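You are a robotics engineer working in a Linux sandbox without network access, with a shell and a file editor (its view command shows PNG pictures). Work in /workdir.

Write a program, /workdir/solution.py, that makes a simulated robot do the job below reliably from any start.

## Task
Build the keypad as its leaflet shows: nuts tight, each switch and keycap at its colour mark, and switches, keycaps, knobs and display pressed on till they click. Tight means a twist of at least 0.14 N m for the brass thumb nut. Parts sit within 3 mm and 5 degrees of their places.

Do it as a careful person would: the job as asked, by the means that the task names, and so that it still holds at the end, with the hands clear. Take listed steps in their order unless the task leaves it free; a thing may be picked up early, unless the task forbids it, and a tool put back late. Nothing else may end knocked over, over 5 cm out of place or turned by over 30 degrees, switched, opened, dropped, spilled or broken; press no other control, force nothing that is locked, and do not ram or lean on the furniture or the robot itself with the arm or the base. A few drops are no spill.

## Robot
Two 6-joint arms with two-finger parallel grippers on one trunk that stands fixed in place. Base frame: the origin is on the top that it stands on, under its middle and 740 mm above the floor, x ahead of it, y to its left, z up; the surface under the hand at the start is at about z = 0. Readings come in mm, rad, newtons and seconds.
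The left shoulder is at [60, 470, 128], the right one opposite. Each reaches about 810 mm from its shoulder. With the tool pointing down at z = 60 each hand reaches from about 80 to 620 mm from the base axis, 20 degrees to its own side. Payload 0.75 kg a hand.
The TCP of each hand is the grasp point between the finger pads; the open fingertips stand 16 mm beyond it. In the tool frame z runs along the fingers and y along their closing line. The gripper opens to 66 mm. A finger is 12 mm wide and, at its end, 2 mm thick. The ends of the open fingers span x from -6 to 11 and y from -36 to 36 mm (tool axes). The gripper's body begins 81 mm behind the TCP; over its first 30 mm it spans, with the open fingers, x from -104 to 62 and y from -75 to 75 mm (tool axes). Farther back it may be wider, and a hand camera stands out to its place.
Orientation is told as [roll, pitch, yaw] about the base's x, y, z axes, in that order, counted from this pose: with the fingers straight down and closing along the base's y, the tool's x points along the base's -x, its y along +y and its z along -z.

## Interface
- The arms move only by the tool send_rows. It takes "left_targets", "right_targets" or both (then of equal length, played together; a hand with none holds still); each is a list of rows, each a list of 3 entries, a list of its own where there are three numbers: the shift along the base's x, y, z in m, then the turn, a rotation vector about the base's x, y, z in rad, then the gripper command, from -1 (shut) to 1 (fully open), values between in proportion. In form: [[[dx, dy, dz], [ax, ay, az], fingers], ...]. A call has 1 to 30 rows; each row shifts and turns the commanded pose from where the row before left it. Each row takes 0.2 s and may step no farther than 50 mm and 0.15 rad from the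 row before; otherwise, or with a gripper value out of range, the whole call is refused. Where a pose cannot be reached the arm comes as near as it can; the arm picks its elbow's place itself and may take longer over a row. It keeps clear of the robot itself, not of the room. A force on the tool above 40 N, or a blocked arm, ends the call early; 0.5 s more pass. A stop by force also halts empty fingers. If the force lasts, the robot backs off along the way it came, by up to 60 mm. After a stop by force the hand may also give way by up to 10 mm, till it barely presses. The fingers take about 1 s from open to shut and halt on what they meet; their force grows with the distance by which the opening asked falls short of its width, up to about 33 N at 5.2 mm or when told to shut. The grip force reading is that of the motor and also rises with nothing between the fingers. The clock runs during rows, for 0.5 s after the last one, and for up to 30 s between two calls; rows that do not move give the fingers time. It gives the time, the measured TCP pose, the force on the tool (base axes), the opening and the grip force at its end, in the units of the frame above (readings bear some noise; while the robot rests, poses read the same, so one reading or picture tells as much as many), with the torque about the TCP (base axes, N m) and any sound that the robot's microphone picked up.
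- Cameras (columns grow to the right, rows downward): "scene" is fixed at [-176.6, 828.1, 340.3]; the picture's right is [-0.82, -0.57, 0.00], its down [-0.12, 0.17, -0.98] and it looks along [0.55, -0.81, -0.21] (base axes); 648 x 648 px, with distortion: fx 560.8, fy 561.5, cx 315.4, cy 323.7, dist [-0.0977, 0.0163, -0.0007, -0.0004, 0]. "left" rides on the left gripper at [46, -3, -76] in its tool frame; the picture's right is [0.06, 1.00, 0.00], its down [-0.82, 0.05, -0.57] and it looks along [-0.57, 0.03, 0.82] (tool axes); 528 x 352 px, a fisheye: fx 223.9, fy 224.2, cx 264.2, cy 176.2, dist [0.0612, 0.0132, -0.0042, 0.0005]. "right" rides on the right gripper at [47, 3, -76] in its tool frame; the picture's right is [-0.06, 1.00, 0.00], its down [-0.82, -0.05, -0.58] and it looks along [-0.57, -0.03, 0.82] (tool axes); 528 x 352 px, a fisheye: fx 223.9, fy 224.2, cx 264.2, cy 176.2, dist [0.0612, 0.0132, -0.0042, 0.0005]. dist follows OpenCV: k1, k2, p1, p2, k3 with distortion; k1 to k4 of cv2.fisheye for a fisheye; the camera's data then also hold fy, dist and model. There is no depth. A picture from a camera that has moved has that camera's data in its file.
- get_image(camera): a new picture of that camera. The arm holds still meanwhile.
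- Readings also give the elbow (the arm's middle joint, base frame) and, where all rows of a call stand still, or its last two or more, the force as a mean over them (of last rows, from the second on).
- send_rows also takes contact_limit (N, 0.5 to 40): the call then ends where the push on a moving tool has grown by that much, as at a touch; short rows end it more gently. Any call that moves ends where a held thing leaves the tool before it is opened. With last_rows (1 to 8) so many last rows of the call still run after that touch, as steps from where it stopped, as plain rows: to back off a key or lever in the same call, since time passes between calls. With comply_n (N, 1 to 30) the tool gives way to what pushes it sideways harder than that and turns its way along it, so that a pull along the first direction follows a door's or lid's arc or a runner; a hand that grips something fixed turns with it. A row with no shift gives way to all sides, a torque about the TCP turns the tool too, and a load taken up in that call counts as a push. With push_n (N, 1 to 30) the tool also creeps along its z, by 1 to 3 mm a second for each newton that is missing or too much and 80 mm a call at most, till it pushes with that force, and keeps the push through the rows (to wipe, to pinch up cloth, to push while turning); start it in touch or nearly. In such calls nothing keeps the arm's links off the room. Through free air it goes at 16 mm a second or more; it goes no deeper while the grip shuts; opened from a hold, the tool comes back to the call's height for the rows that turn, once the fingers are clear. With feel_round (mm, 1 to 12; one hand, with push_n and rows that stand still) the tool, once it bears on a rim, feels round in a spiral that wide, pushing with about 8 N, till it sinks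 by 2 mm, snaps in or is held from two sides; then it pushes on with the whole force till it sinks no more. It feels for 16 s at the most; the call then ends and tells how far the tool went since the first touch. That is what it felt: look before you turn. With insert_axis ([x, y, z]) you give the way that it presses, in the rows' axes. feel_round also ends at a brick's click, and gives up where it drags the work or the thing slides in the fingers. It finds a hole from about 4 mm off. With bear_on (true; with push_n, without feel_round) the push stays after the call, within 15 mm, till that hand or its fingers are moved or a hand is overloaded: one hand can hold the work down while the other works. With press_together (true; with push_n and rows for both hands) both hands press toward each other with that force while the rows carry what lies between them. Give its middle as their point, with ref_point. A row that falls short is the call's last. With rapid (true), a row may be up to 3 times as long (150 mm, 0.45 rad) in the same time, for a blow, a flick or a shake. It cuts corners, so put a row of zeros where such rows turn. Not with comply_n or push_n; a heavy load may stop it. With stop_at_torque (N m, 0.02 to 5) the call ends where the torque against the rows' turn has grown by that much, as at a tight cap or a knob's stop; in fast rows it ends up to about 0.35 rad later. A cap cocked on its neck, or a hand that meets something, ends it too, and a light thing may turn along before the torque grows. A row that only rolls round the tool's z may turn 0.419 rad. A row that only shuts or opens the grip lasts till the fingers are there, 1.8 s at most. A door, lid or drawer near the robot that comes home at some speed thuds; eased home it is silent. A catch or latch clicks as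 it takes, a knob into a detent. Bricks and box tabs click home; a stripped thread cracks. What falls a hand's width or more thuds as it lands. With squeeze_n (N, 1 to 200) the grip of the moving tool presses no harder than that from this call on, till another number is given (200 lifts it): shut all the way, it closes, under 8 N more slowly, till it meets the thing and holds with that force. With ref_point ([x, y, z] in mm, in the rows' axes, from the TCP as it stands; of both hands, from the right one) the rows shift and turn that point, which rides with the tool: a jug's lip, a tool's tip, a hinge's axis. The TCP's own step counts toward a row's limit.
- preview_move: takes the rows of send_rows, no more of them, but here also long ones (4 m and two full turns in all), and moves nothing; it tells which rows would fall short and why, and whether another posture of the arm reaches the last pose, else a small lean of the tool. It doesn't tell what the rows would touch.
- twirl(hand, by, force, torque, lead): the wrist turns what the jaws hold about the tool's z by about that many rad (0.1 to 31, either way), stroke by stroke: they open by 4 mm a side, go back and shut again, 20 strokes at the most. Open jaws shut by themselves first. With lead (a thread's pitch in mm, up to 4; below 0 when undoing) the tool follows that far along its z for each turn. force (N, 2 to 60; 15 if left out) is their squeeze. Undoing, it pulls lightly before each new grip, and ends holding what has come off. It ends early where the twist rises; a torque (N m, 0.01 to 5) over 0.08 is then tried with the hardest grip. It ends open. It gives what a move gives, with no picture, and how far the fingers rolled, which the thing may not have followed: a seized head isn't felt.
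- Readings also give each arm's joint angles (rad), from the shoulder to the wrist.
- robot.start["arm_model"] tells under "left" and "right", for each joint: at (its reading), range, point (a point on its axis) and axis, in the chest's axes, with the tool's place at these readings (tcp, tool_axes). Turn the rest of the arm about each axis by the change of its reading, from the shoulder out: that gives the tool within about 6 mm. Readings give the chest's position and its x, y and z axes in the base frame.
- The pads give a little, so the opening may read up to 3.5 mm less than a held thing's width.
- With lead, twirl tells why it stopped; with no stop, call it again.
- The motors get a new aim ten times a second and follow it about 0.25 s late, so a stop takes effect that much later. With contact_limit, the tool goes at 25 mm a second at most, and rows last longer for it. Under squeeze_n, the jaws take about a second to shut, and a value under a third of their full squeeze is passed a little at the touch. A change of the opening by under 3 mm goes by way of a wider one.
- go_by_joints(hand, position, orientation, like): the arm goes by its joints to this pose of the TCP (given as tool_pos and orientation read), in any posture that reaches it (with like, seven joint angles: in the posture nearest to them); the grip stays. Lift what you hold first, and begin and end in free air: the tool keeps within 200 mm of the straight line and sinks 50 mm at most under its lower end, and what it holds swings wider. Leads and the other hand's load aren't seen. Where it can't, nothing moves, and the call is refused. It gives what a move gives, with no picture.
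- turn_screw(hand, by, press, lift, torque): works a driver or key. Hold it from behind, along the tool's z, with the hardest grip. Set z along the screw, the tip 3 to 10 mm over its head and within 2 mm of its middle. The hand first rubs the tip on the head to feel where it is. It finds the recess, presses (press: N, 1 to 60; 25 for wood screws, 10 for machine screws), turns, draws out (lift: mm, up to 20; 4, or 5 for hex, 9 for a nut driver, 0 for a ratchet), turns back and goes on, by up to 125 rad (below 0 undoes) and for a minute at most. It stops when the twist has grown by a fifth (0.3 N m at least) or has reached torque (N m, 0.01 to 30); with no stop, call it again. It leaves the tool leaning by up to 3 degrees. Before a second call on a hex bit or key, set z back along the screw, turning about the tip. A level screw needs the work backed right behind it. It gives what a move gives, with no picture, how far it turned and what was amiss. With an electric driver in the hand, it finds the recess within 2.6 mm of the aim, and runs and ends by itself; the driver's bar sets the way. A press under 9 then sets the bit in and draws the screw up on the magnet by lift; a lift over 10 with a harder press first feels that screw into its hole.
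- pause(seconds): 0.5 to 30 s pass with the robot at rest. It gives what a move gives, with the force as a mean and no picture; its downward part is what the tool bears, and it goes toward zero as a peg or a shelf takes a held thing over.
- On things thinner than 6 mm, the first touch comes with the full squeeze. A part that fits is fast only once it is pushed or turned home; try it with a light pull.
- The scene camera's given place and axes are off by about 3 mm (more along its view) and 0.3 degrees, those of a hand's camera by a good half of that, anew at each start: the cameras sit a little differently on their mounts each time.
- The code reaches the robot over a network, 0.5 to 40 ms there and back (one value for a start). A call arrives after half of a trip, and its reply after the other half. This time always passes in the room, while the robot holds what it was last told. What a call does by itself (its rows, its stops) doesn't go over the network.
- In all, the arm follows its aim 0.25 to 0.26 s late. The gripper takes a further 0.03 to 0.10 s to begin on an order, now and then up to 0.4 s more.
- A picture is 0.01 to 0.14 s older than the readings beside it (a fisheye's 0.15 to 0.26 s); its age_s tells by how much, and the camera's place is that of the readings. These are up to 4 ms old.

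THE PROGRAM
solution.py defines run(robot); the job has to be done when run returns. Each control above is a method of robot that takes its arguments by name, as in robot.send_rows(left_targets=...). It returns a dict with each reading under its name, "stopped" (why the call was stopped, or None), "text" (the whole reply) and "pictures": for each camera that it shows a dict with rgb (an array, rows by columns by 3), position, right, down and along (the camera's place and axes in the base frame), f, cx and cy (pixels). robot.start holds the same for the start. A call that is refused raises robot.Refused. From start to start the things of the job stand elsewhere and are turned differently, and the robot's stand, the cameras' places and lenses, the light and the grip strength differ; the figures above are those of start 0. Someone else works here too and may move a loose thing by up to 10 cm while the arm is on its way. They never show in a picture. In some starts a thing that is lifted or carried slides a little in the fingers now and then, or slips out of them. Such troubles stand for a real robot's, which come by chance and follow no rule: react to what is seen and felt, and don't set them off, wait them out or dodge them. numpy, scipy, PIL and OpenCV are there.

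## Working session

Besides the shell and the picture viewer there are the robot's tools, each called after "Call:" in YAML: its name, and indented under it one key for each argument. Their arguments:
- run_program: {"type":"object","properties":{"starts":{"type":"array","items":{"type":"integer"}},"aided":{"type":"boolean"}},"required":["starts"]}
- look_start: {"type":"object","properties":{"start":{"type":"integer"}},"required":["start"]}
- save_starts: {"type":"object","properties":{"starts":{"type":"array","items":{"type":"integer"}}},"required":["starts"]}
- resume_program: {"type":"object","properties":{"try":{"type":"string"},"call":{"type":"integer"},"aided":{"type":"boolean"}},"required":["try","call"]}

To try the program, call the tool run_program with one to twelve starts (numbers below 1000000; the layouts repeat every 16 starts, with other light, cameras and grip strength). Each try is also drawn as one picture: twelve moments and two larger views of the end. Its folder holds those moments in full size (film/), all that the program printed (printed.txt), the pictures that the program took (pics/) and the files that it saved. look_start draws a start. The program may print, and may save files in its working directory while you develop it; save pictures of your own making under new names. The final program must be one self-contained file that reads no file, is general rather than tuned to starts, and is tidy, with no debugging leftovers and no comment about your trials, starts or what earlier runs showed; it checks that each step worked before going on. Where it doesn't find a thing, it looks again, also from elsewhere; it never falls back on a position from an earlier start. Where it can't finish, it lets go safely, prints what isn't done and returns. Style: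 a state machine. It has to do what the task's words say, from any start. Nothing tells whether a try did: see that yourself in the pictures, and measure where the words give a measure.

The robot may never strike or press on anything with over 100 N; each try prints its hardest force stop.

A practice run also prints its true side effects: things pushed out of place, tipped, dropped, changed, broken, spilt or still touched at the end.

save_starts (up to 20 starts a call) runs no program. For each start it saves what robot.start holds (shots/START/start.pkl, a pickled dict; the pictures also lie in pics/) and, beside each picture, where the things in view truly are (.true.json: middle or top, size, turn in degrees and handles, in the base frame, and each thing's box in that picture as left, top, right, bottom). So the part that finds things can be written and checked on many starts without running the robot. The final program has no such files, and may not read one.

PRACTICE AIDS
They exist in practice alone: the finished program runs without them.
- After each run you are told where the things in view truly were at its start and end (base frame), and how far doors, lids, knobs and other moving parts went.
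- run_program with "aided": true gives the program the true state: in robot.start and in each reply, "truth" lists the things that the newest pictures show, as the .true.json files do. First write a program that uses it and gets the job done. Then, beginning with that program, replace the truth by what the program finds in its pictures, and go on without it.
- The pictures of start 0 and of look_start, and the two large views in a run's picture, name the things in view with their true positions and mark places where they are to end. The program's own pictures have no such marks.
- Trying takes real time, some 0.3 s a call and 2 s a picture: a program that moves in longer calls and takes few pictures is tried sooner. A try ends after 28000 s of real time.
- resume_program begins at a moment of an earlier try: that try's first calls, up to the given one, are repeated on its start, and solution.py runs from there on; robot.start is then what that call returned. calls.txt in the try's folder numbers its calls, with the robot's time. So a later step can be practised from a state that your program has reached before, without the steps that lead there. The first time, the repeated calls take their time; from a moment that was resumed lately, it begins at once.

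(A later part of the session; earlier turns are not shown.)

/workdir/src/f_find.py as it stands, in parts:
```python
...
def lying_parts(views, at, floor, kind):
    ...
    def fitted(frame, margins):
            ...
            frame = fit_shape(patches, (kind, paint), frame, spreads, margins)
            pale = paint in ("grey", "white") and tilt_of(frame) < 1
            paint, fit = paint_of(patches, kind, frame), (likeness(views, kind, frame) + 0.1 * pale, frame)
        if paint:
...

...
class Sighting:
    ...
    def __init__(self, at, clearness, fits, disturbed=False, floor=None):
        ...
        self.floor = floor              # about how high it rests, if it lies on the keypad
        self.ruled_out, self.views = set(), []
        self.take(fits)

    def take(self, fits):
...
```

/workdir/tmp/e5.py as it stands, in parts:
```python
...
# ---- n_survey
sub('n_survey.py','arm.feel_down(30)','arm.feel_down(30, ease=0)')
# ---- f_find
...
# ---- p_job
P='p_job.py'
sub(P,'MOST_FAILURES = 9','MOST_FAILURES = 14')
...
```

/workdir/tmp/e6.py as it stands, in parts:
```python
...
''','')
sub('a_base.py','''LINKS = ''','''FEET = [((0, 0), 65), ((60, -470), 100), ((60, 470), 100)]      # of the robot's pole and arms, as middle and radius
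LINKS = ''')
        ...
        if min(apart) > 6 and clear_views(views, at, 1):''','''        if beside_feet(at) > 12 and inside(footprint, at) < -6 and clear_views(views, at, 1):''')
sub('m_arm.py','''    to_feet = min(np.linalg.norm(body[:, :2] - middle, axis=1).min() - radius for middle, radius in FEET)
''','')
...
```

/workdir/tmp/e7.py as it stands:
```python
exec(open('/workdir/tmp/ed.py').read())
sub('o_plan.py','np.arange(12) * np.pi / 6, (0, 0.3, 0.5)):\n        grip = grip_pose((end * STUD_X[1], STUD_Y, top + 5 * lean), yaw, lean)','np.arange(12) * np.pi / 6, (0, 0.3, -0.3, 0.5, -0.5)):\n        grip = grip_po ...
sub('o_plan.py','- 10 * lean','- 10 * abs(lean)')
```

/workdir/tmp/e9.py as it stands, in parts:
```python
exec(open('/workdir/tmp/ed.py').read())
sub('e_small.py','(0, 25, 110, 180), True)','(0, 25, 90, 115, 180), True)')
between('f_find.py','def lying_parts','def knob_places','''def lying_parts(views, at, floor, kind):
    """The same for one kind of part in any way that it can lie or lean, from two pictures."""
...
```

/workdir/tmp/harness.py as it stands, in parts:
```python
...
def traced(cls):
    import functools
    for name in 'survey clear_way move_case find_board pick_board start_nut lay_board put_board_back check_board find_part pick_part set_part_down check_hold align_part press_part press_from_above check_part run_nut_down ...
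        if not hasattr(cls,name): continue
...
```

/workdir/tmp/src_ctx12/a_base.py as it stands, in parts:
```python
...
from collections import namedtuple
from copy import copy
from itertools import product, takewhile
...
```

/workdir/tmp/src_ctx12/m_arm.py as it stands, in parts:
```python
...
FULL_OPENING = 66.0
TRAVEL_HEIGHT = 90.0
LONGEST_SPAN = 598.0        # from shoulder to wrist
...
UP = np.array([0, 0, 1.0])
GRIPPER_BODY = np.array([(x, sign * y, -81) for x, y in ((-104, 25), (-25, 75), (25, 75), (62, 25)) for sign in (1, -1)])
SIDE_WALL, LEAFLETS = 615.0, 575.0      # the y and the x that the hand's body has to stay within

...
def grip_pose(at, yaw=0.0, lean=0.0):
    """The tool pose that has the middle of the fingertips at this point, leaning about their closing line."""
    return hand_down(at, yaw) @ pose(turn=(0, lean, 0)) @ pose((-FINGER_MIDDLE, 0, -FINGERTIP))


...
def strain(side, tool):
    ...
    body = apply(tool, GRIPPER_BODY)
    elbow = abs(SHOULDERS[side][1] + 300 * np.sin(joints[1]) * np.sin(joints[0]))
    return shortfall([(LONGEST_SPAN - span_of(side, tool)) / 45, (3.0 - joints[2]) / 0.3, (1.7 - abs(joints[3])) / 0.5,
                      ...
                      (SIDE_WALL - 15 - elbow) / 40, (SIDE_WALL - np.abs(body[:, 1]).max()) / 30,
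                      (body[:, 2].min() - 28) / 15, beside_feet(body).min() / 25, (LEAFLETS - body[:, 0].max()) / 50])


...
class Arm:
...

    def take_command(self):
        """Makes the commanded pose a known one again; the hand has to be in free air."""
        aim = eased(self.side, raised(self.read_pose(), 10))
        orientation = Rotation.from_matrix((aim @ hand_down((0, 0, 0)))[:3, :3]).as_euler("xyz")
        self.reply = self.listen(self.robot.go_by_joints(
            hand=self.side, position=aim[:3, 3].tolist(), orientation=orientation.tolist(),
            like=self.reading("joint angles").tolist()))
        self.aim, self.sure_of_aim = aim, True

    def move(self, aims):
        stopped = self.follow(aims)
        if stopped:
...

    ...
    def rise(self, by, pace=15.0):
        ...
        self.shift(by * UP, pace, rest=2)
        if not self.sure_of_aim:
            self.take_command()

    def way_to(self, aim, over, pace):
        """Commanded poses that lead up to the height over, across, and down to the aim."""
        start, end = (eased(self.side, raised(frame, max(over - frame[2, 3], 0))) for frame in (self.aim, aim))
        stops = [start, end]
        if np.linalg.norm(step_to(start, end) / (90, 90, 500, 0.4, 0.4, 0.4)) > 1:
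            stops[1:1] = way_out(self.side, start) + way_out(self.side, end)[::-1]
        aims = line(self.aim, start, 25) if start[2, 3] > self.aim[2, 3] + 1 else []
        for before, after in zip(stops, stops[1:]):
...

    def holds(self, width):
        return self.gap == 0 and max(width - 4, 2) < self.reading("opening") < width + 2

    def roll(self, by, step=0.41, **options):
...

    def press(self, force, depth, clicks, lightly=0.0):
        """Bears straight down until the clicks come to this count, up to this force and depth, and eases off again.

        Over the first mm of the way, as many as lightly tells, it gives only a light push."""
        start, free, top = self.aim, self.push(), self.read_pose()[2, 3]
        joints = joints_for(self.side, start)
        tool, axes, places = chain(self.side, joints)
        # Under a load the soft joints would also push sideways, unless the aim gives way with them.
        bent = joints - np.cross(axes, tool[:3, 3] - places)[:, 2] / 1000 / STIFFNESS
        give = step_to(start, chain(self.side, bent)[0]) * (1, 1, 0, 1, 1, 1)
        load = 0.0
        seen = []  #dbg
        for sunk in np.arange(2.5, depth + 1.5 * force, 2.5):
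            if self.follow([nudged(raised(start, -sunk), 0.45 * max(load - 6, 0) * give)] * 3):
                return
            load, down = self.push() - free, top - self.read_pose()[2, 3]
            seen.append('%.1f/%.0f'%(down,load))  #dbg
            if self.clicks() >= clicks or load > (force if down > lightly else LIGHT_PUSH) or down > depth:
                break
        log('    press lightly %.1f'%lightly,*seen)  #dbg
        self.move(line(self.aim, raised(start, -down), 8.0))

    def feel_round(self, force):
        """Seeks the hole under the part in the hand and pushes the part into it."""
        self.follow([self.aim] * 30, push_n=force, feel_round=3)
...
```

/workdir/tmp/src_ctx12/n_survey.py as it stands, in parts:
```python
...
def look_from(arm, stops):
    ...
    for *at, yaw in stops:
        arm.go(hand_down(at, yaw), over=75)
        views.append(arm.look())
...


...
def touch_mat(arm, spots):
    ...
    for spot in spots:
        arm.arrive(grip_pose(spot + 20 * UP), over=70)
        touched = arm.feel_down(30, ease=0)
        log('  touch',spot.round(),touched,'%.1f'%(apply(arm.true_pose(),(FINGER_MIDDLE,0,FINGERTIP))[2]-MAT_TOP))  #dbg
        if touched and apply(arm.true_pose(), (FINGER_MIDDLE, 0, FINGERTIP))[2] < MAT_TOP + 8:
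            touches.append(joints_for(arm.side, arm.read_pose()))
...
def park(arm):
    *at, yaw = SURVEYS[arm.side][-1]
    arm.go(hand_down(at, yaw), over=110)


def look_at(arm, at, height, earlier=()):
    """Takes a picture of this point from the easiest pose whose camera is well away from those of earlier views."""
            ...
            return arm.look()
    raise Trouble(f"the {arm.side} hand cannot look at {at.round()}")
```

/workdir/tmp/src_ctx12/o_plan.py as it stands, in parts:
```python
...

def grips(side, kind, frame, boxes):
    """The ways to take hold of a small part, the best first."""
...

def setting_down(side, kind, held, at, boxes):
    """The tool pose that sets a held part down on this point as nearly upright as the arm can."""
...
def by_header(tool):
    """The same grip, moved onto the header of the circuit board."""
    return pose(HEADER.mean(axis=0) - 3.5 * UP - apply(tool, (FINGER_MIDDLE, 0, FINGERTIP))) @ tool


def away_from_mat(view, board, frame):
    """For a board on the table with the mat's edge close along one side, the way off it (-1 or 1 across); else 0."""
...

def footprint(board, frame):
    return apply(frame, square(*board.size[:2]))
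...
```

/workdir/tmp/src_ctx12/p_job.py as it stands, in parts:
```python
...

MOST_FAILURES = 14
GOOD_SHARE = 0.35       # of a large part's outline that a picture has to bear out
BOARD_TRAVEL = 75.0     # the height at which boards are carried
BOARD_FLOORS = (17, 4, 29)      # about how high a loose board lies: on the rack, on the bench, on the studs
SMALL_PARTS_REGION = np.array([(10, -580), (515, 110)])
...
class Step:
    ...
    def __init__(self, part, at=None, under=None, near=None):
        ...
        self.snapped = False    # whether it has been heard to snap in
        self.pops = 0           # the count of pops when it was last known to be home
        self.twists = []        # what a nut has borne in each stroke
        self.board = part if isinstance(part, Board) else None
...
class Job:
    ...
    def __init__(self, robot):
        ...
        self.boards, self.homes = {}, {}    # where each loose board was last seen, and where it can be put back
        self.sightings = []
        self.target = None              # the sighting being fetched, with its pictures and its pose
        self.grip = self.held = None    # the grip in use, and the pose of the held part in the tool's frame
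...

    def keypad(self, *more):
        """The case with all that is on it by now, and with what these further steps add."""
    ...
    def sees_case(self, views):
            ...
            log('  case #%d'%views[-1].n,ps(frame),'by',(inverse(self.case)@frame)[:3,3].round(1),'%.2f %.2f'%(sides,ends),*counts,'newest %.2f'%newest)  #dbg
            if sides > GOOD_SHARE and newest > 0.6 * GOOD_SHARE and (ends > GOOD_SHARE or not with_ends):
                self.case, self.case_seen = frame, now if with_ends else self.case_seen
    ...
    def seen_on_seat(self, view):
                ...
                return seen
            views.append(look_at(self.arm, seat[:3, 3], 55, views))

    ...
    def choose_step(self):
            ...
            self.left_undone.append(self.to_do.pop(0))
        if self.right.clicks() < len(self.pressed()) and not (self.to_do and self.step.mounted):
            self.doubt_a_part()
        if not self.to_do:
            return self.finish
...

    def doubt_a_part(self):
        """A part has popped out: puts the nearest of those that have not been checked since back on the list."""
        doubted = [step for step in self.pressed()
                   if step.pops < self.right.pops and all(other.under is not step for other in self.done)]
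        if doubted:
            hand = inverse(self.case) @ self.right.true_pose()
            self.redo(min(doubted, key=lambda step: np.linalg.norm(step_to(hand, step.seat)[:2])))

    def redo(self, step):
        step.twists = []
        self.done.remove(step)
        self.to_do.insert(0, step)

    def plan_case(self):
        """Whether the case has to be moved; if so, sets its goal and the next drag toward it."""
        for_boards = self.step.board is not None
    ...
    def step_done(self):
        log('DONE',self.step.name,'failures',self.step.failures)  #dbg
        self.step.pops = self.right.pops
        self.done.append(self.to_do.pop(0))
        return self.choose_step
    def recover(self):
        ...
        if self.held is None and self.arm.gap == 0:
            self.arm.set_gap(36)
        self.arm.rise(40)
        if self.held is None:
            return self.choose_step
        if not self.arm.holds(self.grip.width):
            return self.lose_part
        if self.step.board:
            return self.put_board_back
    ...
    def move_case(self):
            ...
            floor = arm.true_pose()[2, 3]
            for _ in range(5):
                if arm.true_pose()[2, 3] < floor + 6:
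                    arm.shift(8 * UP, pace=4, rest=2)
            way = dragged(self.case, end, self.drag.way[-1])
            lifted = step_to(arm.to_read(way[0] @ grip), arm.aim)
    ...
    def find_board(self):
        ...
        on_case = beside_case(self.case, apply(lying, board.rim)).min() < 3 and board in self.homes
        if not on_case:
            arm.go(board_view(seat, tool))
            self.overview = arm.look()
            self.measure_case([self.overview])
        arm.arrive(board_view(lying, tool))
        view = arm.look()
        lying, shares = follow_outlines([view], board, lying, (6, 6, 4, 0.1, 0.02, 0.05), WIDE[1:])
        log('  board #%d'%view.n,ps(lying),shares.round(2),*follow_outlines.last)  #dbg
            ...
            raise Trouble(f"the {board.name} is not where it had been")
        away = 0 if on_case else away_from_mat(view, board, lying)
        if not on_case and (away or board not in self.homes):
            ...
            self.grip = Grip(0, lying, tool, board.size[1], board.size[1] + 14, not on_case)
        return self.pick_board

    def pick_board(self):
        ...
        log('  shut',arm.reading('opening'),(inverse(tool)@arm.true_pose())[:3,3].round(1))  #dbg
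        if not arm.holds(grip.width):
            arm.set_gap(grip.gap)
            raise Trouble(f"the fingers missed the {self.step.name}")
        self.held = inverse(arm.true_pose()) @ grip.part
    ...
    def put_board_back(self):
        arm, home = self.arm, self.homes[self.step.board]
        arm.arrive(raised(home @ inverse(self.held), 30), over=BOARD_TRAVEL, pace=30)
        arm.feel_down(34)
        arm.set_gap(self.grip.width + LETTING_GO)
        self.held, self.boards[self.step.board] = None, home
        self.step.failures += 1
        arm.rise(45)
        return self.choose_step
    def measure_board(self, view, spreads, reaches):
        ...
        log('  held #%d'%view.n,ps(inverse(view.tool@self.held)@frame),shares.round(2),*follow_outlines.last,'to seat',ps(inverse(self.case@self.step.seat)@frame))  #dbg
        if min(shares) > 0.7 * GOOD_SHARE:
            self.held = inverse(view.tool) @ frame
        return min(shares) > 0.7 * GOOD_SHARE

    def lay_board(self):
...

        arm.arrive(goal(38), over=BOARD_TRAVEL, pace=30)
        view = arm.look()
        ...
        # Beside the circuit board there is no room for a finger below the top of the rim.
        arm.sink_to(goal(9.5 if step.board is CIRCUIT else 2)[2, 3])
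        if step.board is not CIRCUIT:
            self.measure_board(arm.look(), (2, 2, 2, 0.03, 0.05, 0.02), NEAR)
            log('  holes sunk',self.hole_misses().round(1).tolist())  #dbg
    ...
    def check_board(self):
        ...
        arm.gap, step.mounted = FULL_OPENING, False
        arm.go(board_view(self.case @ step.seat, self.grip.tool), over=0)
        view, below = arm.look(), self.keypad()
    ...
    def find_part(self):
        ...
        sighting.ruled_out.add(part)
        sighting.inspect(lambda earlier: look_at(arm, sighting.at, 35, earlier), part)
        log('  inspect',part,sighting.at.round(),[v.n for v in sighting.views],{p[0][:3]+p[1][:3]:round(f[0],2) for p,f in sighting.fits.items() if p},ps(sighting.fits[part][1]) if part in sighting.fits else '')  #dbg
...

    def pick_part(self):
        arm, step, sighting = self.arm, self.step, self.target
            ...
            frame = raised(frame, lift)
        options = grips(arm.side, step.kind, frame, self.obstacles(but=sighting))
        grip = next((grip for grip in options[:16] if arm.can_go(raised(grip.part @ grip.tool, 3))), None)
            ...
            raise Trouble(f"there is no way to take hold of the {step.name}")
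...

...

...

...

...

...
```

```bash
cd /workdir; cp -r src tmp/src_ctx13a; cat tmp/ed.py; cat > tmp/e10.py <<'EOF'
exec(open('/workdir/tmp/ed.py').read())
# ---- arm
sub('m_arm.py','TRAVEL_HEIGHT = 90.0','TRAVEL_HEIGHT = 100.0')
sub('m_arm.py','''SIDE_WALL, LEAFLETS''','''# The balls, as middle and radius, that the robot keeps clear of its own foot.
HAND_BALLS = np.array([(0, sign * y, z, radius) for y, z, radius in ((31, -14, 53), (32, -64, 68)) for sign in (1, -1)])
SIDE_WALL, LEAFLETS''')
sub('m_arm.py','''    elbow = abs(''','''    balls = apply(tool, HAND_BALLS[:, :3])
    off_foot = np.hypot(np.maximum(reach_of(side, balls) - 82, 0), np.maximum(balls[:, 2] - 70, 0)) - HAND_BALLS[:, 3]
    off_pole = np.linalg.norm(body[:, :2], axis=1) - FEET[0][1]
    elbow = abs(''')
sub('m_arm.py','''(body[:, 2].min() - 28) / 15, beside_feet(body).min() / 25, (LEAFLETS - body[:, 0].max()) / 50])''',
'''(body[:, 2].min() - 28) / 15, (LEAFLETS - body[:, 0].max()) / 50,
                      off_foot.min() / 15, off_pole.min() / 25])''')
between('m_arm.py','    def take_command(self):','    def move(self, aims):','''    def take_command(self):
        """Makes the commanded pose a known one again; the hand has to be in free air."""
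        aim = eased(self.side, raised(self.read_pose(), 10))
        orientation = Rotation.from_matrix((aim @ hand_down((0, 0, 0)))[:3, :3]).as_euler("xyz")
        with suppress(self.robot.Refused):
            self.reply = self.listen(self.robot.go_by_joints(
                hand=self.side, position=aim[:3, 3].tolist(), orientation=orientation.tolist(),
                like=self.reading("joint angles").tolist()))
            self.aim, self.sure_of_aim = aim, True

''')
sub('a_base.py','from copy import copy','from contextlib import suppress\nfrom copy import copy')
sub('m_arm.py','''        if not self.sure_of_aim:
            self.take_command()
''','''        self.take_command()

    def draw_up(self, by, step):
        """Raises the aim step by step until the tool has followed by this much."""
        top = self.read_pose()[2, 3] + by
        for _ in range(int(40 / step)):
            if self.read_pose()[2, 3] < top:
                self.shift(step * UP, pace=4, rest=2)
''')
sub('m_arm.py','''    def holds(self, width):
        return self.gap == 0 and max(width - 4, 2) < self.reading("opening") < width + 2
''','''    def holds(self, width, slack=2.0):
        return self.gap == 0 and max(width - 4, 2) < self.reading("opening") < width + slack
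''')
between('m_arm.py','    def press(self, force','    def feel_round','''    def press(self, force, depth, clicks, lightly=0.0):
        """Bears straight down until the clicks come to this count, up to this force and depth.

        Over the first mm of the way, as many as lightly tells, it gives only a light push.
        Returns the aim at which it would barely press."""
        start, free, top = self.aim, self.push(), self.read_pose()[2, 3]
        joints = joints_for(self.side, start)
        tool, axes, places = chain(self.side, joints)
        # Under a load the soft joints would also push sideways, unless the aim gives way with them.
        bent = joints - np.cross(axes, tool[:3, 3] - places)[:, 2] / 1000 / STIFFNESS
        give = step_to(start, chain(self.side, bent)[0]) * (1, 1, 0, 1, 1, 1)
        load = 0.0
        seen = []  #dbg
        for sunk in np.arange(2.5, depth + 1.5 * force, 2.5):
            if self.follow([nudged(raised(start, -sunk), 0.45 * max(load - 6, 0) * give)] * 3):
                return self.aim
            load, down = self.push() - free, top - self.read_pose()[2, 3]
            seen.append('%.1f/%.0f'%(down,load))  #dbg
            if self.clicks() >= clicks or load > (force if down > lightly else LIGHT_PUSH) or down > depth:
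                break
        log('    press lightly %.1f'%lightly,*seen)  #dbg
        return raised(start, -down)

''')
# ---- survey
sub('n_survey.py','arm.go(hand_down(at, yaw), over=75)','arm.go(hand_down(at, yaw))')
sub('n_survey.py','arm.arrive(grip_pose(spot + 20 * UP), over=70)','arm.arrive(grip_pose(spot + 20 * UP))')
sub('n_survey.py','arm.go(hand_down(at, yaw), over=110)','arm.go(hand_down(at, yaw))')
between('n_survey.py','def look_at(','    raise Trouble(f"the {arm.side} hand cannot','''def look_at(arm, at, height, earlier=(), boxes=()):
    """Takes a picture of this point from the easiest pose whose camera is well away from those of earlier views."""
    options = []
    for yaw, lean, back in product(np.arange(12) * np.pi / 6, (0, 0.25, 0.5), (0, 35, 70)):
        tool = grip_pose(at + height * UP, yaw, lean) @ pose((back, 0, 0))
        tool = raised(tool, max(20 - clearance(apply(tool, finger_ends(arm.gap)), boxes), 0))
        camera, effort = apply(tool, arm.calibration.mount[:3, 3]), strain(arm.side, tool)
        cost = effort + lean + back / 60 + 0.02 * np.linalg.norm(turn_of(tool @ inverse(arm.aim)))
        alike = shortfall([np.linalg.norm(camera - view.camera[:3, 3]) / 80 for view in earlier])
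        options += [(cost + 3 * alike, tool)] if effort < 1.5 else []
    for _, tool in sorted(options, key=first)[:20]:
        if arm.can_go(tool):
            arm.go(tool)
            return arm.look()
''')
# ---- plan
between('o_plan.py','def grips(side','def setting_down','''def direct_grip(kind):
    """The tool pose, in a small part's frame, that is fit for mounting it."""
    tool = grip_pose(FITTINGS[kind].tips * UP, (kind == "display") * np.pi / 2)
    return tool @ pose((NUT_OFF_MIDDLE * (kind == "nut"), 0, 0))


def grips(side, kind, frame, boxes):
    """The ways to take hold of a small part, one for each way that the hand can point."""
    shape, options = SHAPES[kind], []
    if not shape.period and tilt_of(frame) > 0.1:
        frame = frame @ level((0, 0, 0), np.arctan2(-frame[2, 0], frame[2, 1]))

    def rated(cost, part, tool, width, direct, skew=0.0):
        if (part @ tool)[2, 2] > -0.6:
            return []
        cost += 2 * strain(side, part @ tool) + 2 * abs((part @ tool)[2, 1]) + abs(skew)
        gaps = width + 14 * abs(skew) + np.array([15, 7])
        return [Grip(cost + crowding(part @ tool, gap, boxes) + extra, part, tool, width, gap, direct)
                for gap, extra in zip(gaps, (0, 0.4)) if cost < 6]

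    # Close to the arm's foot the hand cannot always square up to the part.
    skews = (0, 0.3, -0.3, 0.6, -0.6) if beside_feet(frame[:3, 3]) < 85 else (0,)
    for quarter in np.arange(0, 3.99, 1 if shape.period else 1 / 3):
        lengthwise = kind == "display" and quarter % 2 == 1
        part = frame @ level((0, 0, 0), (quarter - lengthwise) * np.pi / 2)
        width = shape.size[0 if lengthwise else 1]
        if tilt_of(frame) < 0.12 and lengthwise == (kind == "display"):
            options += sorted(rated(0, part, direct_grip(kind), width, True), key=first)[:1]
        for skew, lean in product(skews, np.radians(range(-150, 151, 10))):
            tool = nudged(grip_pose(shape.middle, lengthwise * np.pi / 2, lean) @ pose(TIPS), np.r_[0, 0, 0, skew * part[2, :3]])
            depths = [grip for depth in (3, 1, -1)
                      for grip in rated(1 + abs(lean) - depth / 8, part, tool @ pose(depth * UP - TIPS), width, False, skew)]
            options += sorted(depths, key=first)[:1]
    return options


''')
sub('m_arm.py','GRIPPER_BODY = ','TIPS = np.array([FINGER_MIDDLE, 0, FINGERTIP])     # the middle of the fingertips in the tool\'s frame\nGRIPPER_BODY = ')
sub('m_arm.py','pose((-FINGER_MIDDLE, 0, -FINGERTIP))','pose(-TIPS)')
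sub('n_survey.py','''if touched and apply(arm.true_pose(), (FINGER_MIDDLE, 0, FINGERTIP))[2]''','''if touched and apply(arm.true_pose(), TIPS)[2]''')
sub('o_plan.py','apply(tool, (FINGER_MIDDLE, 0, FINGERTIP))) @ tool','apply(tool, TIPS)) @ tool')
between('o_plan.py','def away_from_mat','def footprint','')
# ---- find
sub('f_find.py','''            pale = paint in ("grey", "white") and tilt_of(frame) < 1
            paint, fit = paint_of(patches, kind, frame), (likeness(views, kind, frame) + 0.1 * pale, frame)''',
'''            faint = paint in (("grey", "white") if tilt_of(frame) < 1 else ("brass",))
            paint, fit = paint_of(patches, kind, frame), (likeness(views, kind, frame) + 0.1 * faint, frame)''')
sub('f_find.py','''        self.ruled_out, self.views = set(), []
''','''        self.ruled_out, self.views = set(), []
        self.tried = []                 # the tool poses with which the hand has reached for it
''')
# ---- job
sub('p_job.py','BOARD_TRAVEL = 75.0     # the height at which boards are carried\n','')
sub('p_job.py','''        self.pops = 0           # the count of pops when it was last known to be home
''','')
sub('p_job.py','''        self.sightings = []
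        self.target''','''        self.edge_grip = None           # the tool's pose in the frame of the board at hand, were it held by its edges
        self.doubted = []               # the steps that have been checked since a part popped out
        self.sightings = []
        self.target''')
sub('p_job.py','''    def keypad(self, *more):''','''    def holding(self):
        """Whether the fingers' opening fits the grip in use; an indirect grip may have the part by its corners."""
        return self.arm.holds(self.grip.width, 2 if self.grip.direct else 9)

    def by_edges(self):
        return self.grip.width == self.step.board.size[1]

    def keypad(self, *more):''')
sub('p_job.py','''            if sides > GOOD_SHARE and newest > 0.6 * GOOD_SHARE and (ends > GOOD_SHARE or not with_ends):''',
'''            shown = ends > GOOD_SHARE * (0.6 if sides > 0.6 else 1)
            if sides > GOOD_SHARE and newest > 0.6 * GOOD_SHARE and (shown or not with_ends):''')
sub('p_job.py','''views.append(look_at(self.arm, seat[:3, 3], 55, views))''','''views.append(look_at(self.arm, seat[:3, 3], 55, views, self.obstacles()))''')
sub('p_job.py','''look_at(arm, sighting.at, 35, earlier), part)''','''look_at(arm, sighting.at, 35, earlier, self.obstacles()), part)''')
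sub('p_job.py','''        if self.right.clicks() < len(self.pressed()) and not (self.to_do and self.step.mounted):
            self.doubt_a_part()
''','''        if not (self.to_do and self.step.mounted):
            self.doubt_a_part()
''')
between('p_job.py','    def doubt_a_part(self):','    def redo(','''    def doubt_a_part(self):
        """If a part has popped out, puts the nearest of those that have not been checked since back on the list."""
        if self.right.clicks() >= len(self.pressed()):
            self.doubted = []
            return
        hand = inverse(self.case) @ self.right.true_pose()
        on_top = [step for step in self.pressed() if all(other.under is not step for other in self.done)]
        on_top.sort(key=lambda step: np.linalg.norm(step_to(hand, step.seat)[:2]))
        # The first one, the likeliest by far, gets a second try.
        unchecked = [step for step in on_top if step not in self.doubted[1:]]
        if unchecked:
            self.doubted.append(unchecked[0])
            self.redo(unchecked[0])

''')
sub('p_job.py','''        self.step.pops = self.right.pops
''','')
sub('p_job.py','''            self.arm.set_gap(36)
''','''            self.arm.set_gap(max(self.arm.reading("opening") + LETTING_GO, STUD_GAP))
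''')
sub('p_job.py','''        if not self.arm.holds(self.grip.width):
            return self.lose_part''','''        if not self.holding():
            return self.lose_part''')
sub('p_job.py','''            for _ in range(5):
                if arm.true_pose()[2, 3] < floor + 6:
                    arm.shift(8 * UP, pace=4, rest=2)
''','''            arm.draw_up(6, step=8)
''')
between('p_job.py','        away = 0 if on_case','        return self.pick_board','''        if not on_case:
            self.homes.setdefault(board, lying)
        self.edge_grip, self.grip = tool, Grip(0, lying, tool, board.size[1], board.size[1] + 14, not on_case)
        # On the bare table or on the case, the fingers do not get far enough down the circuit board's edges.
        if board is CIRCUIT and (on_case or lying[2, 3] < 4.5 or self.step.failures % 3 == 2):
            self.grip = Grip(0, lying, by_header(tool), 5, 18, not on_case)
''')
sub('p_job.py','''        if not arm.holds(grip.width):
            arm.set_gap(grip.gap)
            raise Trouble(f"the fingers missed the {self.step.name}")''','''        if not self.holding():
            arm.set_gap(grip.gap)
            raise Trouble(f"the fingers missed the {self.step.name}")''')
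sub('p_job.py','30), over=BOARD_TRAVEL, pace=30)','30), pace=30)')
sub('p_job.py','arm.arrive(goal(38), over=BOARD_TRAVEL, pace=30)','arm.arrive(goal(38), pace=30)')
sub('p_job.py','''        if not self.arm.holds(self.grip.width):
            raise Trouble(f"the {self.step.name} is no longer in the hand")
        frame, shares''','''        if not self.holding():
            raise Trouble(f"the {self.step.name} is no longer in the hand")
        frame, shares''')
sub('p_job.py','''        if min(shares) > 0.7 * GOOD_SHARE:
            self.held = inverse(view.tool) @ frame
        return min(shares) > 0.7 * GOOD_SHARE
''','''        # Seen from the header in the board's middle, its ends lie too far off.
        shown = (min(shares) if self.by_edges() else shares[0]) > 0.7 * GOOD_SHARE
        if shown:
            self.held = inverse(view.tool) @ frame
        return shown
''')
sub('p_job.py','''        arm.sink_to(goal(9.5 if step.board is CIRCUIT else 2)[2, 3])
        if step.board is not CIRCUIT:
''','''        hemmed_in = step.board is CIRCUIT and self.by_edges()
        arm.sink_to(goal(9.5 if hemmed_in else 2)[2, 3])
        if not hemmed_in:
''')
sub('p_job.py','''        arm.set_gap(self.grip.width + LETTING_GO)
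        self.held, step.mounted = None, True
        arm.rise(45)
        return self.check_board''','''        arm.set_gap(self.grip.width + LETTING_GO if self.by_edges() else self.grip.gap)
        self.held, step.mounted = None, True
        arm.rise(45)
        return self.check_board''')
sub('p_job.py','board_view(self.case @ step.seat, self.grip.tool), over=0)','board_view(self.case @ step.seat, self.edge_grip), over=0)')
between('p_job.py','        options = grips(arm.side','        log(\'  grip cost','''        grip = self.choose_grip(grips(arm.side, step.kind, frame, self.obstacles(but=sighting)))
''')
sub('p_job.py','''    def pick_part(self):''','''    def choose_grip(self, options):
        """The best grip that the arm can get to; what has been tried on this sighting counts for less."""
        arm, tried = self.arm, self.target.tried

        def cost(grip):
            return grip.cost + 0.7 * sum(np.linalg.norm(step_to(grip.part @ grip.tool, old)[3:]) < 0.15 for old in tried)

        for grip in sorted(options, key=cost)[:20]:
            tool = grip.part @ grip.tool
            if arm.can_go(pose(-2.5 * outward_at(arm.side, tool)) @ tool):
                tried.append(tool)
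                return grip
        raise Trouble(f"there is no way to take hold of the {self.step.name}")

    def pick_part(self):''')
sub('p_job.py','''        arm.gap, frame = grip.gap, grip.part
''','''        self.grip, arm.gap, frame = grip, grip.gap, grip.part
''')
sub('p_job.py','''        if not arm.holds(grip.width):
            arm.set_gap(grip.gap)
            raise Trouble(f"the fingers missed the {step.name}")''','''        if not self.holding():
            arm.set_gap(grip.gap)
            raise Trouble(f"the fingers missed the {step.name}")''')
sub('p_job.py','self.grip, self.held = grip, nudged(inverse(grip.tool), off * (1, 0, 1, 0, 1, 0))','self.held = nudged(inverse(grip.tool), off * (1, 0, 1, 0, 1, 0))')
sub('p_job.py','''        if not arm.holds(self.grip.width):
            raise Trouble(f"the {step.name} is no longer in the hand")
        view = arm.look().in_tool()''','''        if not self.holding():
            raise Trouble(f"the {step.name} is no longer in the hand")
        view = arm.look().in_tool()''')
sub('p_job.py','''            slid = abs(after[2] - before[2]) > 3
''','''            across_sight = np.linalg.norm(np.cross(unit(before), after))
            slid = abs(after[2] - before[2]) > (2.5 if across_sight > 1.5 else 4.5)
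''')
sub('p_job.py','''        arm.set_gap(self.grip.width + LETTING_GO)
        self.held = None
        self.sightings''','''        arm.set_gap(arm.reading("opening") + LETTING_GO)
        self.held = None
        self.sightings''')
sub('p_job.py','self.arm.go(tool, over=75)','self.arm.go(tool)')
sub('p_job.py','arm.arrive(self.mounting_pose(30) @ pose((-30, 0, 0)), over=75)','arm.arrive(self.mounting_pose(OVER_KEYS - self.step.fitting.entry) @ pose((-30, 0, 0)))')
sub('p_job.py','MOST_FAILURES = 14\n','MOST_FAILURES = 14\nOVER_KEYS = 56.0        # a height in the case\'s frame at which a part passes safely over all that is on it\n')
sub('p_job.py','miss = arm.land(self.mounting_pose(6), 0.55, attempts=5)','miss = arm.land(self.mounting_pose(8), 0.55, attempts=5)')
sub('p_job.py','step_to(arm.true_pose(), self.mounting_pose(6))','step_to(arm.true_pose(), self.mounting_pose(8))')
sub('p_job.py','arm.land(self.mounting_pose(11), attempts=1)','arm.land(self.mounting_pose(12), attempts=1)')
sub('p_job.py','''        if not arm.holds(self.grip.width):
            raise Trouble(f"the {self.step.name} is no longer in the hand")
        return self.start_nut''','''        if not self.holding():
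            raise Trouble(f"the {self.step.name} is no longer in the hand")
        return self.start_nut''')
sub('p_job.py','if not arm.feel_down(11):','if not arm.feel_down(13):')
between('p_job.py','    def press_part(self):','    def take_back(self):','''    def let_go(self, width, easy):
        """Opens the fingers while they still press; easing off first would wrench the part sideways."""
        v = VARIANT(self.step); log('    variant',v)  #dbg
        if v: self.arm.move(line(self.arm.aim, nudged(self.arm.aim, v*step_to(self.arm.aim, easy)), 8.0))  #dbg
        self.arm.set_gap(width + LETTING_GO)
        self.held, self.step.mounted = None, True
        self.arm.rise(60)

    def press_part(self):
        """Presses the part on until it clicks; where it bears on a rim, the hand feels round for the way in."""
        arm, step = self.arm, self.step
        snaps, found = arm.snaps, step.fitting.found - step.fitting.home
        easy = arm.press(step.fitting.force, self.above_seat()[2] + 6, self.clicks_due(), self.above_seat()[2] - found)
        log('  pressed',arm.snaps-snaps,self.above_seat().round(1))  #dbg
        if arm.snaps == snaps and self.above_seat()[2] > found and self.holding():
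            arm.move(line(arm.aim, easy, 8.0))
            arm.feel_round(step.fitting.force)
            easy = arm.aim  #dbg
            log('  felt round',arm.snaps-snaps,self.above_seat().round(1))  #dbg
        step.snapped, (*aside, height) = arm.snaps > snaps, self.above_seat()
        sunk = -2.5 < height < found and np.hypot(*aside) < 2.5 and step.kind != "cap" and self.holding()
        if not step.snapped and not sunk:
            raise Trouble(f"the {step.name} did not go in")
        self.let_go(self.grip.width, easy)
        return self.step_done if step.snapped else self.check_part

    def reach_around(self, room):
        """Centres the fingers, open by this much more than its width, around the part on its seat."""
        arm, around = self.arm, self.at_seat(direct_grip(self.step.kind), 0.5)
        arm.gap = self.step.shape.size[0] + room
        arm.arrive(raised(around, 30))
        arm.land(raised(around, 4), 0.7)
        arm.sink_to(around[2, 3])

    def press_again(self):
        """Takes hold of a part on its seat that has not clicked or may have popped out, and presses it home."""
        arm, step = self.arm, self.step
        width, snaps, clicks, due = step.shape.size[0], arm.snaps, arm.clicks(), self.clicks_due()
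        self.reach_around(14)
        arm.set_gap(0)
        log('  regrip',arm.reading('opening'),arm.clicks()-due)  #dbg
        easy = arm.aim  #dbg
        if not arm.holds(width, 3):
            arm.set_gap(width + LETTING_GO)
            arm.rise(45)
            return self.take_back
        easy = arm.press(step.fitting.force + 2, 8, due)
        log('  pressed again',arm.clicks()-due)  #dbg
        if arm.clicks() < due:
            loaded = arm.aim
            z=arm.read_pose()[2,3]  #dbg
            arm.draw_up(1.5, step=3)
            log('  drawn up %.1f'%(arm.read_pose()[2,3]-z),arm.clicks()-due)  #dbg
            arm.move(line(arm.aim, loaded, 2.0) + [loaded] * 3)
            log('  down again %.1f'%(arm.read_pose()[2,3]-z),arm.clicks()-due)  #dbg
        step.snapped |= arm.snaps > snaps
        self.let_go(width, easy)
        if arm.clicks() < clicks:
            raise Trouble(f"the {step.name} popped out")
        return self.step_done if step.snapped else self.take_back

''')
sub('p_job.py','''@ pose((-15, 0, 0)), 48), over=75)''','''@ pose((-15, 0, 0)), 48))''')
sub('p_job.py','else self.press_from_above','else self.press_again')
between('p_job.py','    def take_nut_anew(self):','    def twist_nut','''    def take_nut_anew(self):
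        self.reach_around(12)
        return self.tighten_nut

''')
EOF
python3 tmp/e10.py; grep -n "holds(" src/p_job.py; grep -n "FINGER_MIDDLE\|FINGERTIP" src/*.py | cut -c1-160
```

```text
def sub(f,a,b,n=1):
    f='/workdir/src/'+f;s=open(f).read();assert s.count(a)>=1,(f,a);assert n!=1 or s.count(a)==1,(f,a,s.count(a));open(f,'w').write(s.replace(a,b))
def between(f,a,b,new):
    f='/workdir/src/'+f;s=open(f).read();i=s.index(a);j=s.index(b,i) if b else len(s);open(f,'w').write(s[:i]+new+s[j:])
91:        return self.arm.holds(self.grip.width, 2 if self.grip.direct else 9)
353:        if arm.holds(SHAPES["nut"].size[0] if nuts else 5):
715:        if not arm.holds(width, 3):
773:        return arm.holds(self.step.shape.size[0])
src/b_view.py:5:FINGERTIP = 16.2      # how far the fingertips stand beyond the TCP
src/b_view.py:6:FINGER_MIDDLE = 3.5   # the tool x of the middle of the fingertips
src/c_align.py:64:        return np.array([apply(tool, (FINGER_MIDDLE, 0, FINGERTIP))[2] - MAT_TOP for tool in tools])
src/m_arm.py:11:TIPS = np.array([FINGER_MIDDLE, 0, FINGERTIP])     # the middle of the fingertips in the tool's frame
src/n_survey.py:55:        log('  touch',spot.round(),touched,'%.1f'%(apply(arm.true_pose(),(FINGER_MIDDLE,0,FINGERTIP))[2]-MAT_TOP))  #dbg
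src/p_job.py:767:        between_tips = apply(arm.true_pose(), (FINGER_MIDDLE - NUT_OFF_MIDDLE, 0, FINGERTIP))
```

```bash
cd /workdir; cat > tmp/e11.py <<'EOF'
exec(open('/workdir/tmp/ed.py').read())
sub('m_arm.py',"TIPS = np.array([FINGER_MIDDLE, 0, FINGERTIP])     # the middle of the fingertips in the tool's frame\n",'')
sub('b_view.py','''FINGERTIP = 16.2      # how far the fingertips stand beyond the TCP
FINGER_MIDDLE = 3.5   # the tool x of the middle of the fingertips
''','''TIPS = np.array([3.5, 0, 16.2])     # the middle of the fingertips in the tool's frame
''')
sub('c_align.py','apply(tool, (FINGER_MIDDLE, 0, FINGERTIP))','apply(tool, TIPS)')
sub('n_survey.py','(FINGER_MIDDLE,0,FINGERTIP)','TIPS')
sub('p_job.py','apply(arm.true_pose(), (FINGER_MIDDLE - NUT_OFF_MIDDLE, 0, FINGERTIP))','apply(arm.true_pose(), TIPS - (NUT_OFF_MIDDLE, 0, 0))')
sub('p_job.py','''        self.arm.rise(40)
        if self.held is None:''','''        self.arm.rise(50)
        if self.held is None:''')
sub('p_job.py','''        return self.take_nut_anew if self.step.kind == "nut" else self.press_again
''','''        if self.step.kind == "nut":
            return self.take_nut_anew
        return self.step_done if self.arm.clicks() > len(self.pressed()) else self.press_again
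''')
EOF
python3 tmp/e11.py; grep -n "FINGER_MIDDLE\|FINGERTIP" src/*.py tmp/dev.py tmp/mock.py tmp/harness.py | cut -c1-160
sed -i 's/press_part press_from_above check_part/press_part press_again press_from_above check_part/' tmp/harness.py
cat >> tmp/harness.py <<'EOF'
import random
def VARIANT(step): return random.choice((0,0.5) if step.kind=='cap' else (0,1))
EOF
cat tmp/dev.py | head -30; python3 - <<'EOF'
import json,glob,numpy as np,pickle
for s in range(16):
    fs=glob.glob(f'/workdir/shots/{s}/**/*.true.json',recursive=True)
    T={}
    for f in fs:
        d=json.load(open(f))
        for t in (d if isinstance(d,list) else d.get('things',[])): T[t['name']]=t
    o=[(round(np.hypot(t['centre'][0]-60,t['centre'][1]+470)),n,np.round(t['centre']).tolist(),t.get('turn')) for n,t in T.items() if 'centre' in t]
    print(s,[x for x in sorted(o,key=lambda x:x[0]) if x[0]<170])
EOF
```

```text
import glob,pickle,sys,time,os
import numpy as np
np.set_printoptions(precision=2,suppress=True,linewidth=200)
def log(*a): print(*a)
def ps(F): return '%s %s'%(F[:3,3].round(1),np.degrees(Rotation.from_matrix(F[:3,:3]).as_euler('xyz')).round(1))
for _f in sorted(glob.glob('/workdir/src/[a-y]_*.py')): exec(compile(open(_f).read(),_f,'exec'))
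def survey_data(st):
    f=glob.glob(f'/workdir/runs/01[12]_start{st}/data.pkl')[0];return pickle.load(open(f,'rb'))
def survey_views(st,h):
    D=survey_data(st);c=Calibration(h)
    V=[View(d['pic'],c,d['r'][h+'_opening']) for d in D['data'] if d['h']==h]
    op=[v for v in V if v.opening>60];fit_mount(c,op);g=white_balance(op)
    for v in V: v.refresh(g)
    T={}
    for t in D['start']['truth']+sum([d['truth'] for d in D['data']],[]):
        n=t['name']
        if 'nut' in n: n+=str(int(t['centre'][1])//20)
        T.setdefault(n,t)
    return c,V,g,T
def show(ims,cols,f='/workdir/tmp/a.png',rgb=True):
    ims=[np.clip(i,0,255).astype(np.uint8) for i in ims];ims=[i if i.ndim==3 else np.dstack([i]*3) for i in ims]
    H=max(i.shape[0] for i in ims)+2;W=max(i.shape[1] for i in ims)+2
    ims=[cv2.copyMakeBorder(i,0,H-i.shape[0],0,W-i.shape[1],0) for i in ims]
    while len(ims)%cols: ims.append(np.zeros_like(ims[0]))
    cv2.imwrite(f,np.vstack([np.hstack(ims[i:i+cols]) for i in range(0,len(ims),cols)])[...,::-1])
def label(im,t,c=(255,255,0),at=(2,11)):
    im=np.ascontiguousarray(np.clip(im,0,255).astype(np.uint8));cv2.putText(im,str(t),at,0,.4,c,1);return im
HH={'left':{'pink':(22,.5),'orange':(22,2),'green':(16,8)},'right':{'red':(13,3),'yellow':(13,2),'green':(13,3),'blue':(13,3),'orange':(22,2),'purple':(12,3)}}
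def mosaic(V,lo,hi,z,step=1.0):
    G=ground_grid(lo,hi,z,step);S=[]
0 [(158, 'red key switch', [136.0, -331.0, 7.0], None)]
1 [(117, 'green key switch', [99.0, -360.0, 7.0], None)]
2 [(156, 'blue key switch', [41.0, -315.0, 7.0], None), (156, 'white keycap', [215.0, -483.0, 5.0], None)]
3 []
4 [(168, 'blue key switch', [213.0, -400.0, 15.0], None)]
5 []
6 []
7 []
8 [(149, 'blue key switch', [206.0, -442.0, 7.0], None)]
9 [(159, 'blue key switch', [211.0, -421.0, 15.0], None)]
10 []
11 [(145, 'blue key switch', [175.0, -382.0, 7.0], None)]
12 []
13 [(140, 'blue key switch', [148.0, -361.0, 7.0], None), (145, 'white keycap', [205.0, -470.0, 5.0], None)]
14 [(128, 'green key switch', [122.0, -358.0, 7.0], None)]
15 [(155, 'blue key switch', [203.0, -411.0, 15.0], None)]
```

```bash
cd /workdir; cat > solution.py <<'EOF'
exec(open('/workdir/tmp/harness.py').read())
FOOT={1:[('switch','green')],13:[('switch','blue'),('cap','white')],14:[('switch','green')],11:[('switch','blue')],8:[('switch','blue')],2:[('switch','blue'),('cap','white')]}
def drift(robot):
    arm=Arm(Spy(robot),'right');arm.take_command()
    R=hand_down((330,-250,90))
    def ref(tag):
        arm.move(line(arm.aim,raised(R,40),20)+[raised(R,40)]*2+line(raised(R,40),R,5)+[R]*3)
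        log(tag,(step_to(arm.aim,arm.read_pose())*[1,1,1,57,57,57]).round(1))
    ref('0');ref('0')
    for k in range(5): arm.shift(35*UP,pace=12);arm.shift(-35*UP,pace=12,rest=2)
    ref('up no rest')
    for k in range(5): arm.set_gap(0);arm.set_gap(36)
    ref('grip')
    for k in range(20): arm.move([raised(arm.aim,-2.5)]*3)
    ref('small steps')
    for k in range(3): arm.go(hand_down((450,-100,60),1.0));arm.go(hand_down((250,-400,60),-1.0))
    arm.go(R);ref('travel')
    for k in range(3):
        arm.gap=0;arm.go(hand_down((330,-250,45)),over=0);e=arm.press(14,30,5);arm.move(line(arm.aim,e,8));arm.shift(45*UP,15,rest=2)
        ref('press')
    for k in range(3):
        arm.lag=np.zeros(6);arm.land(hand_down((330,-250,60)),0.01)
    ref('land')
    arm.take_command();ref('taken')
def run(robot):
    s=start_no()
    if s==67: return drift(robot)
    choose=Job.choose_step
    def choose_step(J):
        if J.robot.time>520 or J.step.failures>4 if J.to_do else 0: J.to_do=J.to_do[1:]
        return choose(J)
    Job.choose_step=choose_step
    def prep(J):
        if s in (94,110,70,69):
            J.to_do=J.to_do[:1]
            if s in (70,69): J.to_do[0].failures=2
        else:
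            J.to_do=[Step(p) for p in FOOT[s%16]]
            sp=Job.set_part_down
            def set_part_down(J):
                r=sp(J);J.to_do.pop(0);return r
            Job.set_part_down=set_part_down
    dev_run(robot,prep)
EOF
cat tmp/mock.py | head -60
```

```text
# smoke test of the state machine with a kinematic fake robot; perception runs but its results are overridden
import os;os.makedirs('/tmp/mock_start1',exist_ok=True);os.chdir('/tmp/mock_start1')
exec(open('/workdir/tmp/harness.py').read())
import random;random.seed(int(sys.argv[1]) if len(sys.argv)>1 else 0)
REC=[pickle.load(open(f,'rb')) for f in sorted(glob.glob('/workdir/runs/027_start13/rec/*.pkl'))[:28]]
class Fake:
    class Refused(Exception): pass
    def __init__(s):
        s.p={'left':hand_down((395,471,212)),'right':hand_down((327,-300,220))};s.g={'left':66,'right':66};s.t=0;s.k=0;s.f=0;s.start=s.rep()
    def rep(s,text='',stopped=None):
        r=dict(time=s.t,text=text,stopped=stopped)
        for h,P in s.p.items():
            r.update({h+'_tool_pos':P[:3,3],h+'_orientation':Rotation.from_matrix((P@hand_down((0,0,0)))[:3,:3]).as_euler('xyz'),h+'_opening':s.g[h],h+'_finger_force':0,h+'_contact_force':[0,0,s.f],h+'_torque':[0,0,random.choice([0,.05,.3])],h+'_joint angles':[0]*7})
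        return r
    def send_rows(s,left_targets=None,right_targets=None,**k):
        h='left' if left_targets else 'right';R=left_targets or right_targets;assert len(R)<=30;stopped=None;text=''
        for d,a,g in R:
            assert np.linalg.norm(d)<=.0501,d;assert np.linalg.norm(a)<=.42,a
            s.p[h]=nudged(s.p[h],np.r_[np.array(d)*1000,a]);s.g[h]=(g+1)*33;s.t+=.2
        s.t+=.5;st=J.robot.tag.split()[0] if J.robot.tag else ''
        if s.g[h]==0 and J.to_do: s.g[h]=4.2 if st=='move_case' else 19 if 'nut' in J.robot.tag else (J.grip.width-1 if J.step.board else J.step.shape.size[0 if J.step.kind=='display' else 1]-1) if J.grip else 0
        if st.startswith("press") and random.random()<.1: text="heard: snap"
        if st.startswith("align") and random.random()<.02: text="heard: pop"
        if k.get('stop_at_torque') and random.random()<.3 or k.get('feel_round'): stopped='x'
        if J.held is not None and random.random()<.04: stopped='the held thing left the tool';s.g[h]=0
        return s.rep(text,stopped)
    def go_by_joints(s,hand,position,orientation,like):
        P=hand_down(position);P[:3,:3]=Rotation.from_euler('xyz',orientation).as_matrix()@P[:3,:3];s.p[hand]=P;return s.rep()
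    def preview_move(s,**k): return dict(text='every row is in reach')
    def get_image(s,camera):
        if s.k<28: p=REC[s.k]['pic']
        else:
            C=s.p[camera]@MOUNTS[camera];p=dict(REC[20]['pic'],position=C[:3,3],right=C[:3,0],down=C[:3,1],along=C[:3,2])
        s.k+=1;return dict(text='',pictures={camera:p})
def _look(a):
    v=View(a.listen(a.robot.get_image(camera=a.side))['pictures'][a.side],a.calibration,66.,a.gains);v.n=a.robot.n;return v
Arm.look=_look
F=Fake();J=None
def late(): return F.k>28
_fo=follow_outlines
def follow_outlines(v,b,f,sp,r=(3,)):
    if not late(): return _fo(v,b,f,sp,r)
    _fo(v,b,f,sp,(2,));return f,np.array([.9,.9 if random.random()>.1 else .1])
_sb=search_board
search_board=lambda v,b,fl,reg: _sb(v,b,fl,reg) if not late() else (1,J.boards.get(b,J.case))
_fs=fit_shape
def fit_shape(p,part,f,sp,m=(1,),prior=None):
    if not late(): return _fs(p,part,f,sp,m)
    _fs(p,part,f,sp,(0,));return f
_m=Matcher.match
Matcher.match=lambda s,f:_m(s,f) if not late() else (.9 if random.random()>.1 else .2,f)
_insp=Sighting.inspect
def insp(s,look,part):
    old=s.fits;_insp(s,look,part);s.take({part:(.9,old[part][1] if part in old else level(np.r_[s.at[:2],8]))})
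Sighting.inspect=insp
_fd=Arm.feel_down
Arm.feel_down=lambda s,d,ease=1:_fd(s,d*.55) or True
_find=find_sightings
find_sightings=lambda v,fp,reg:_find(v,fp,reg) if not late() else [Sighting(np.array([300,-200,14.]),.5,{J.step.part:(.9,level((300,-200,8)))})]
J=Job(Spy(F));keep=('red',)
```

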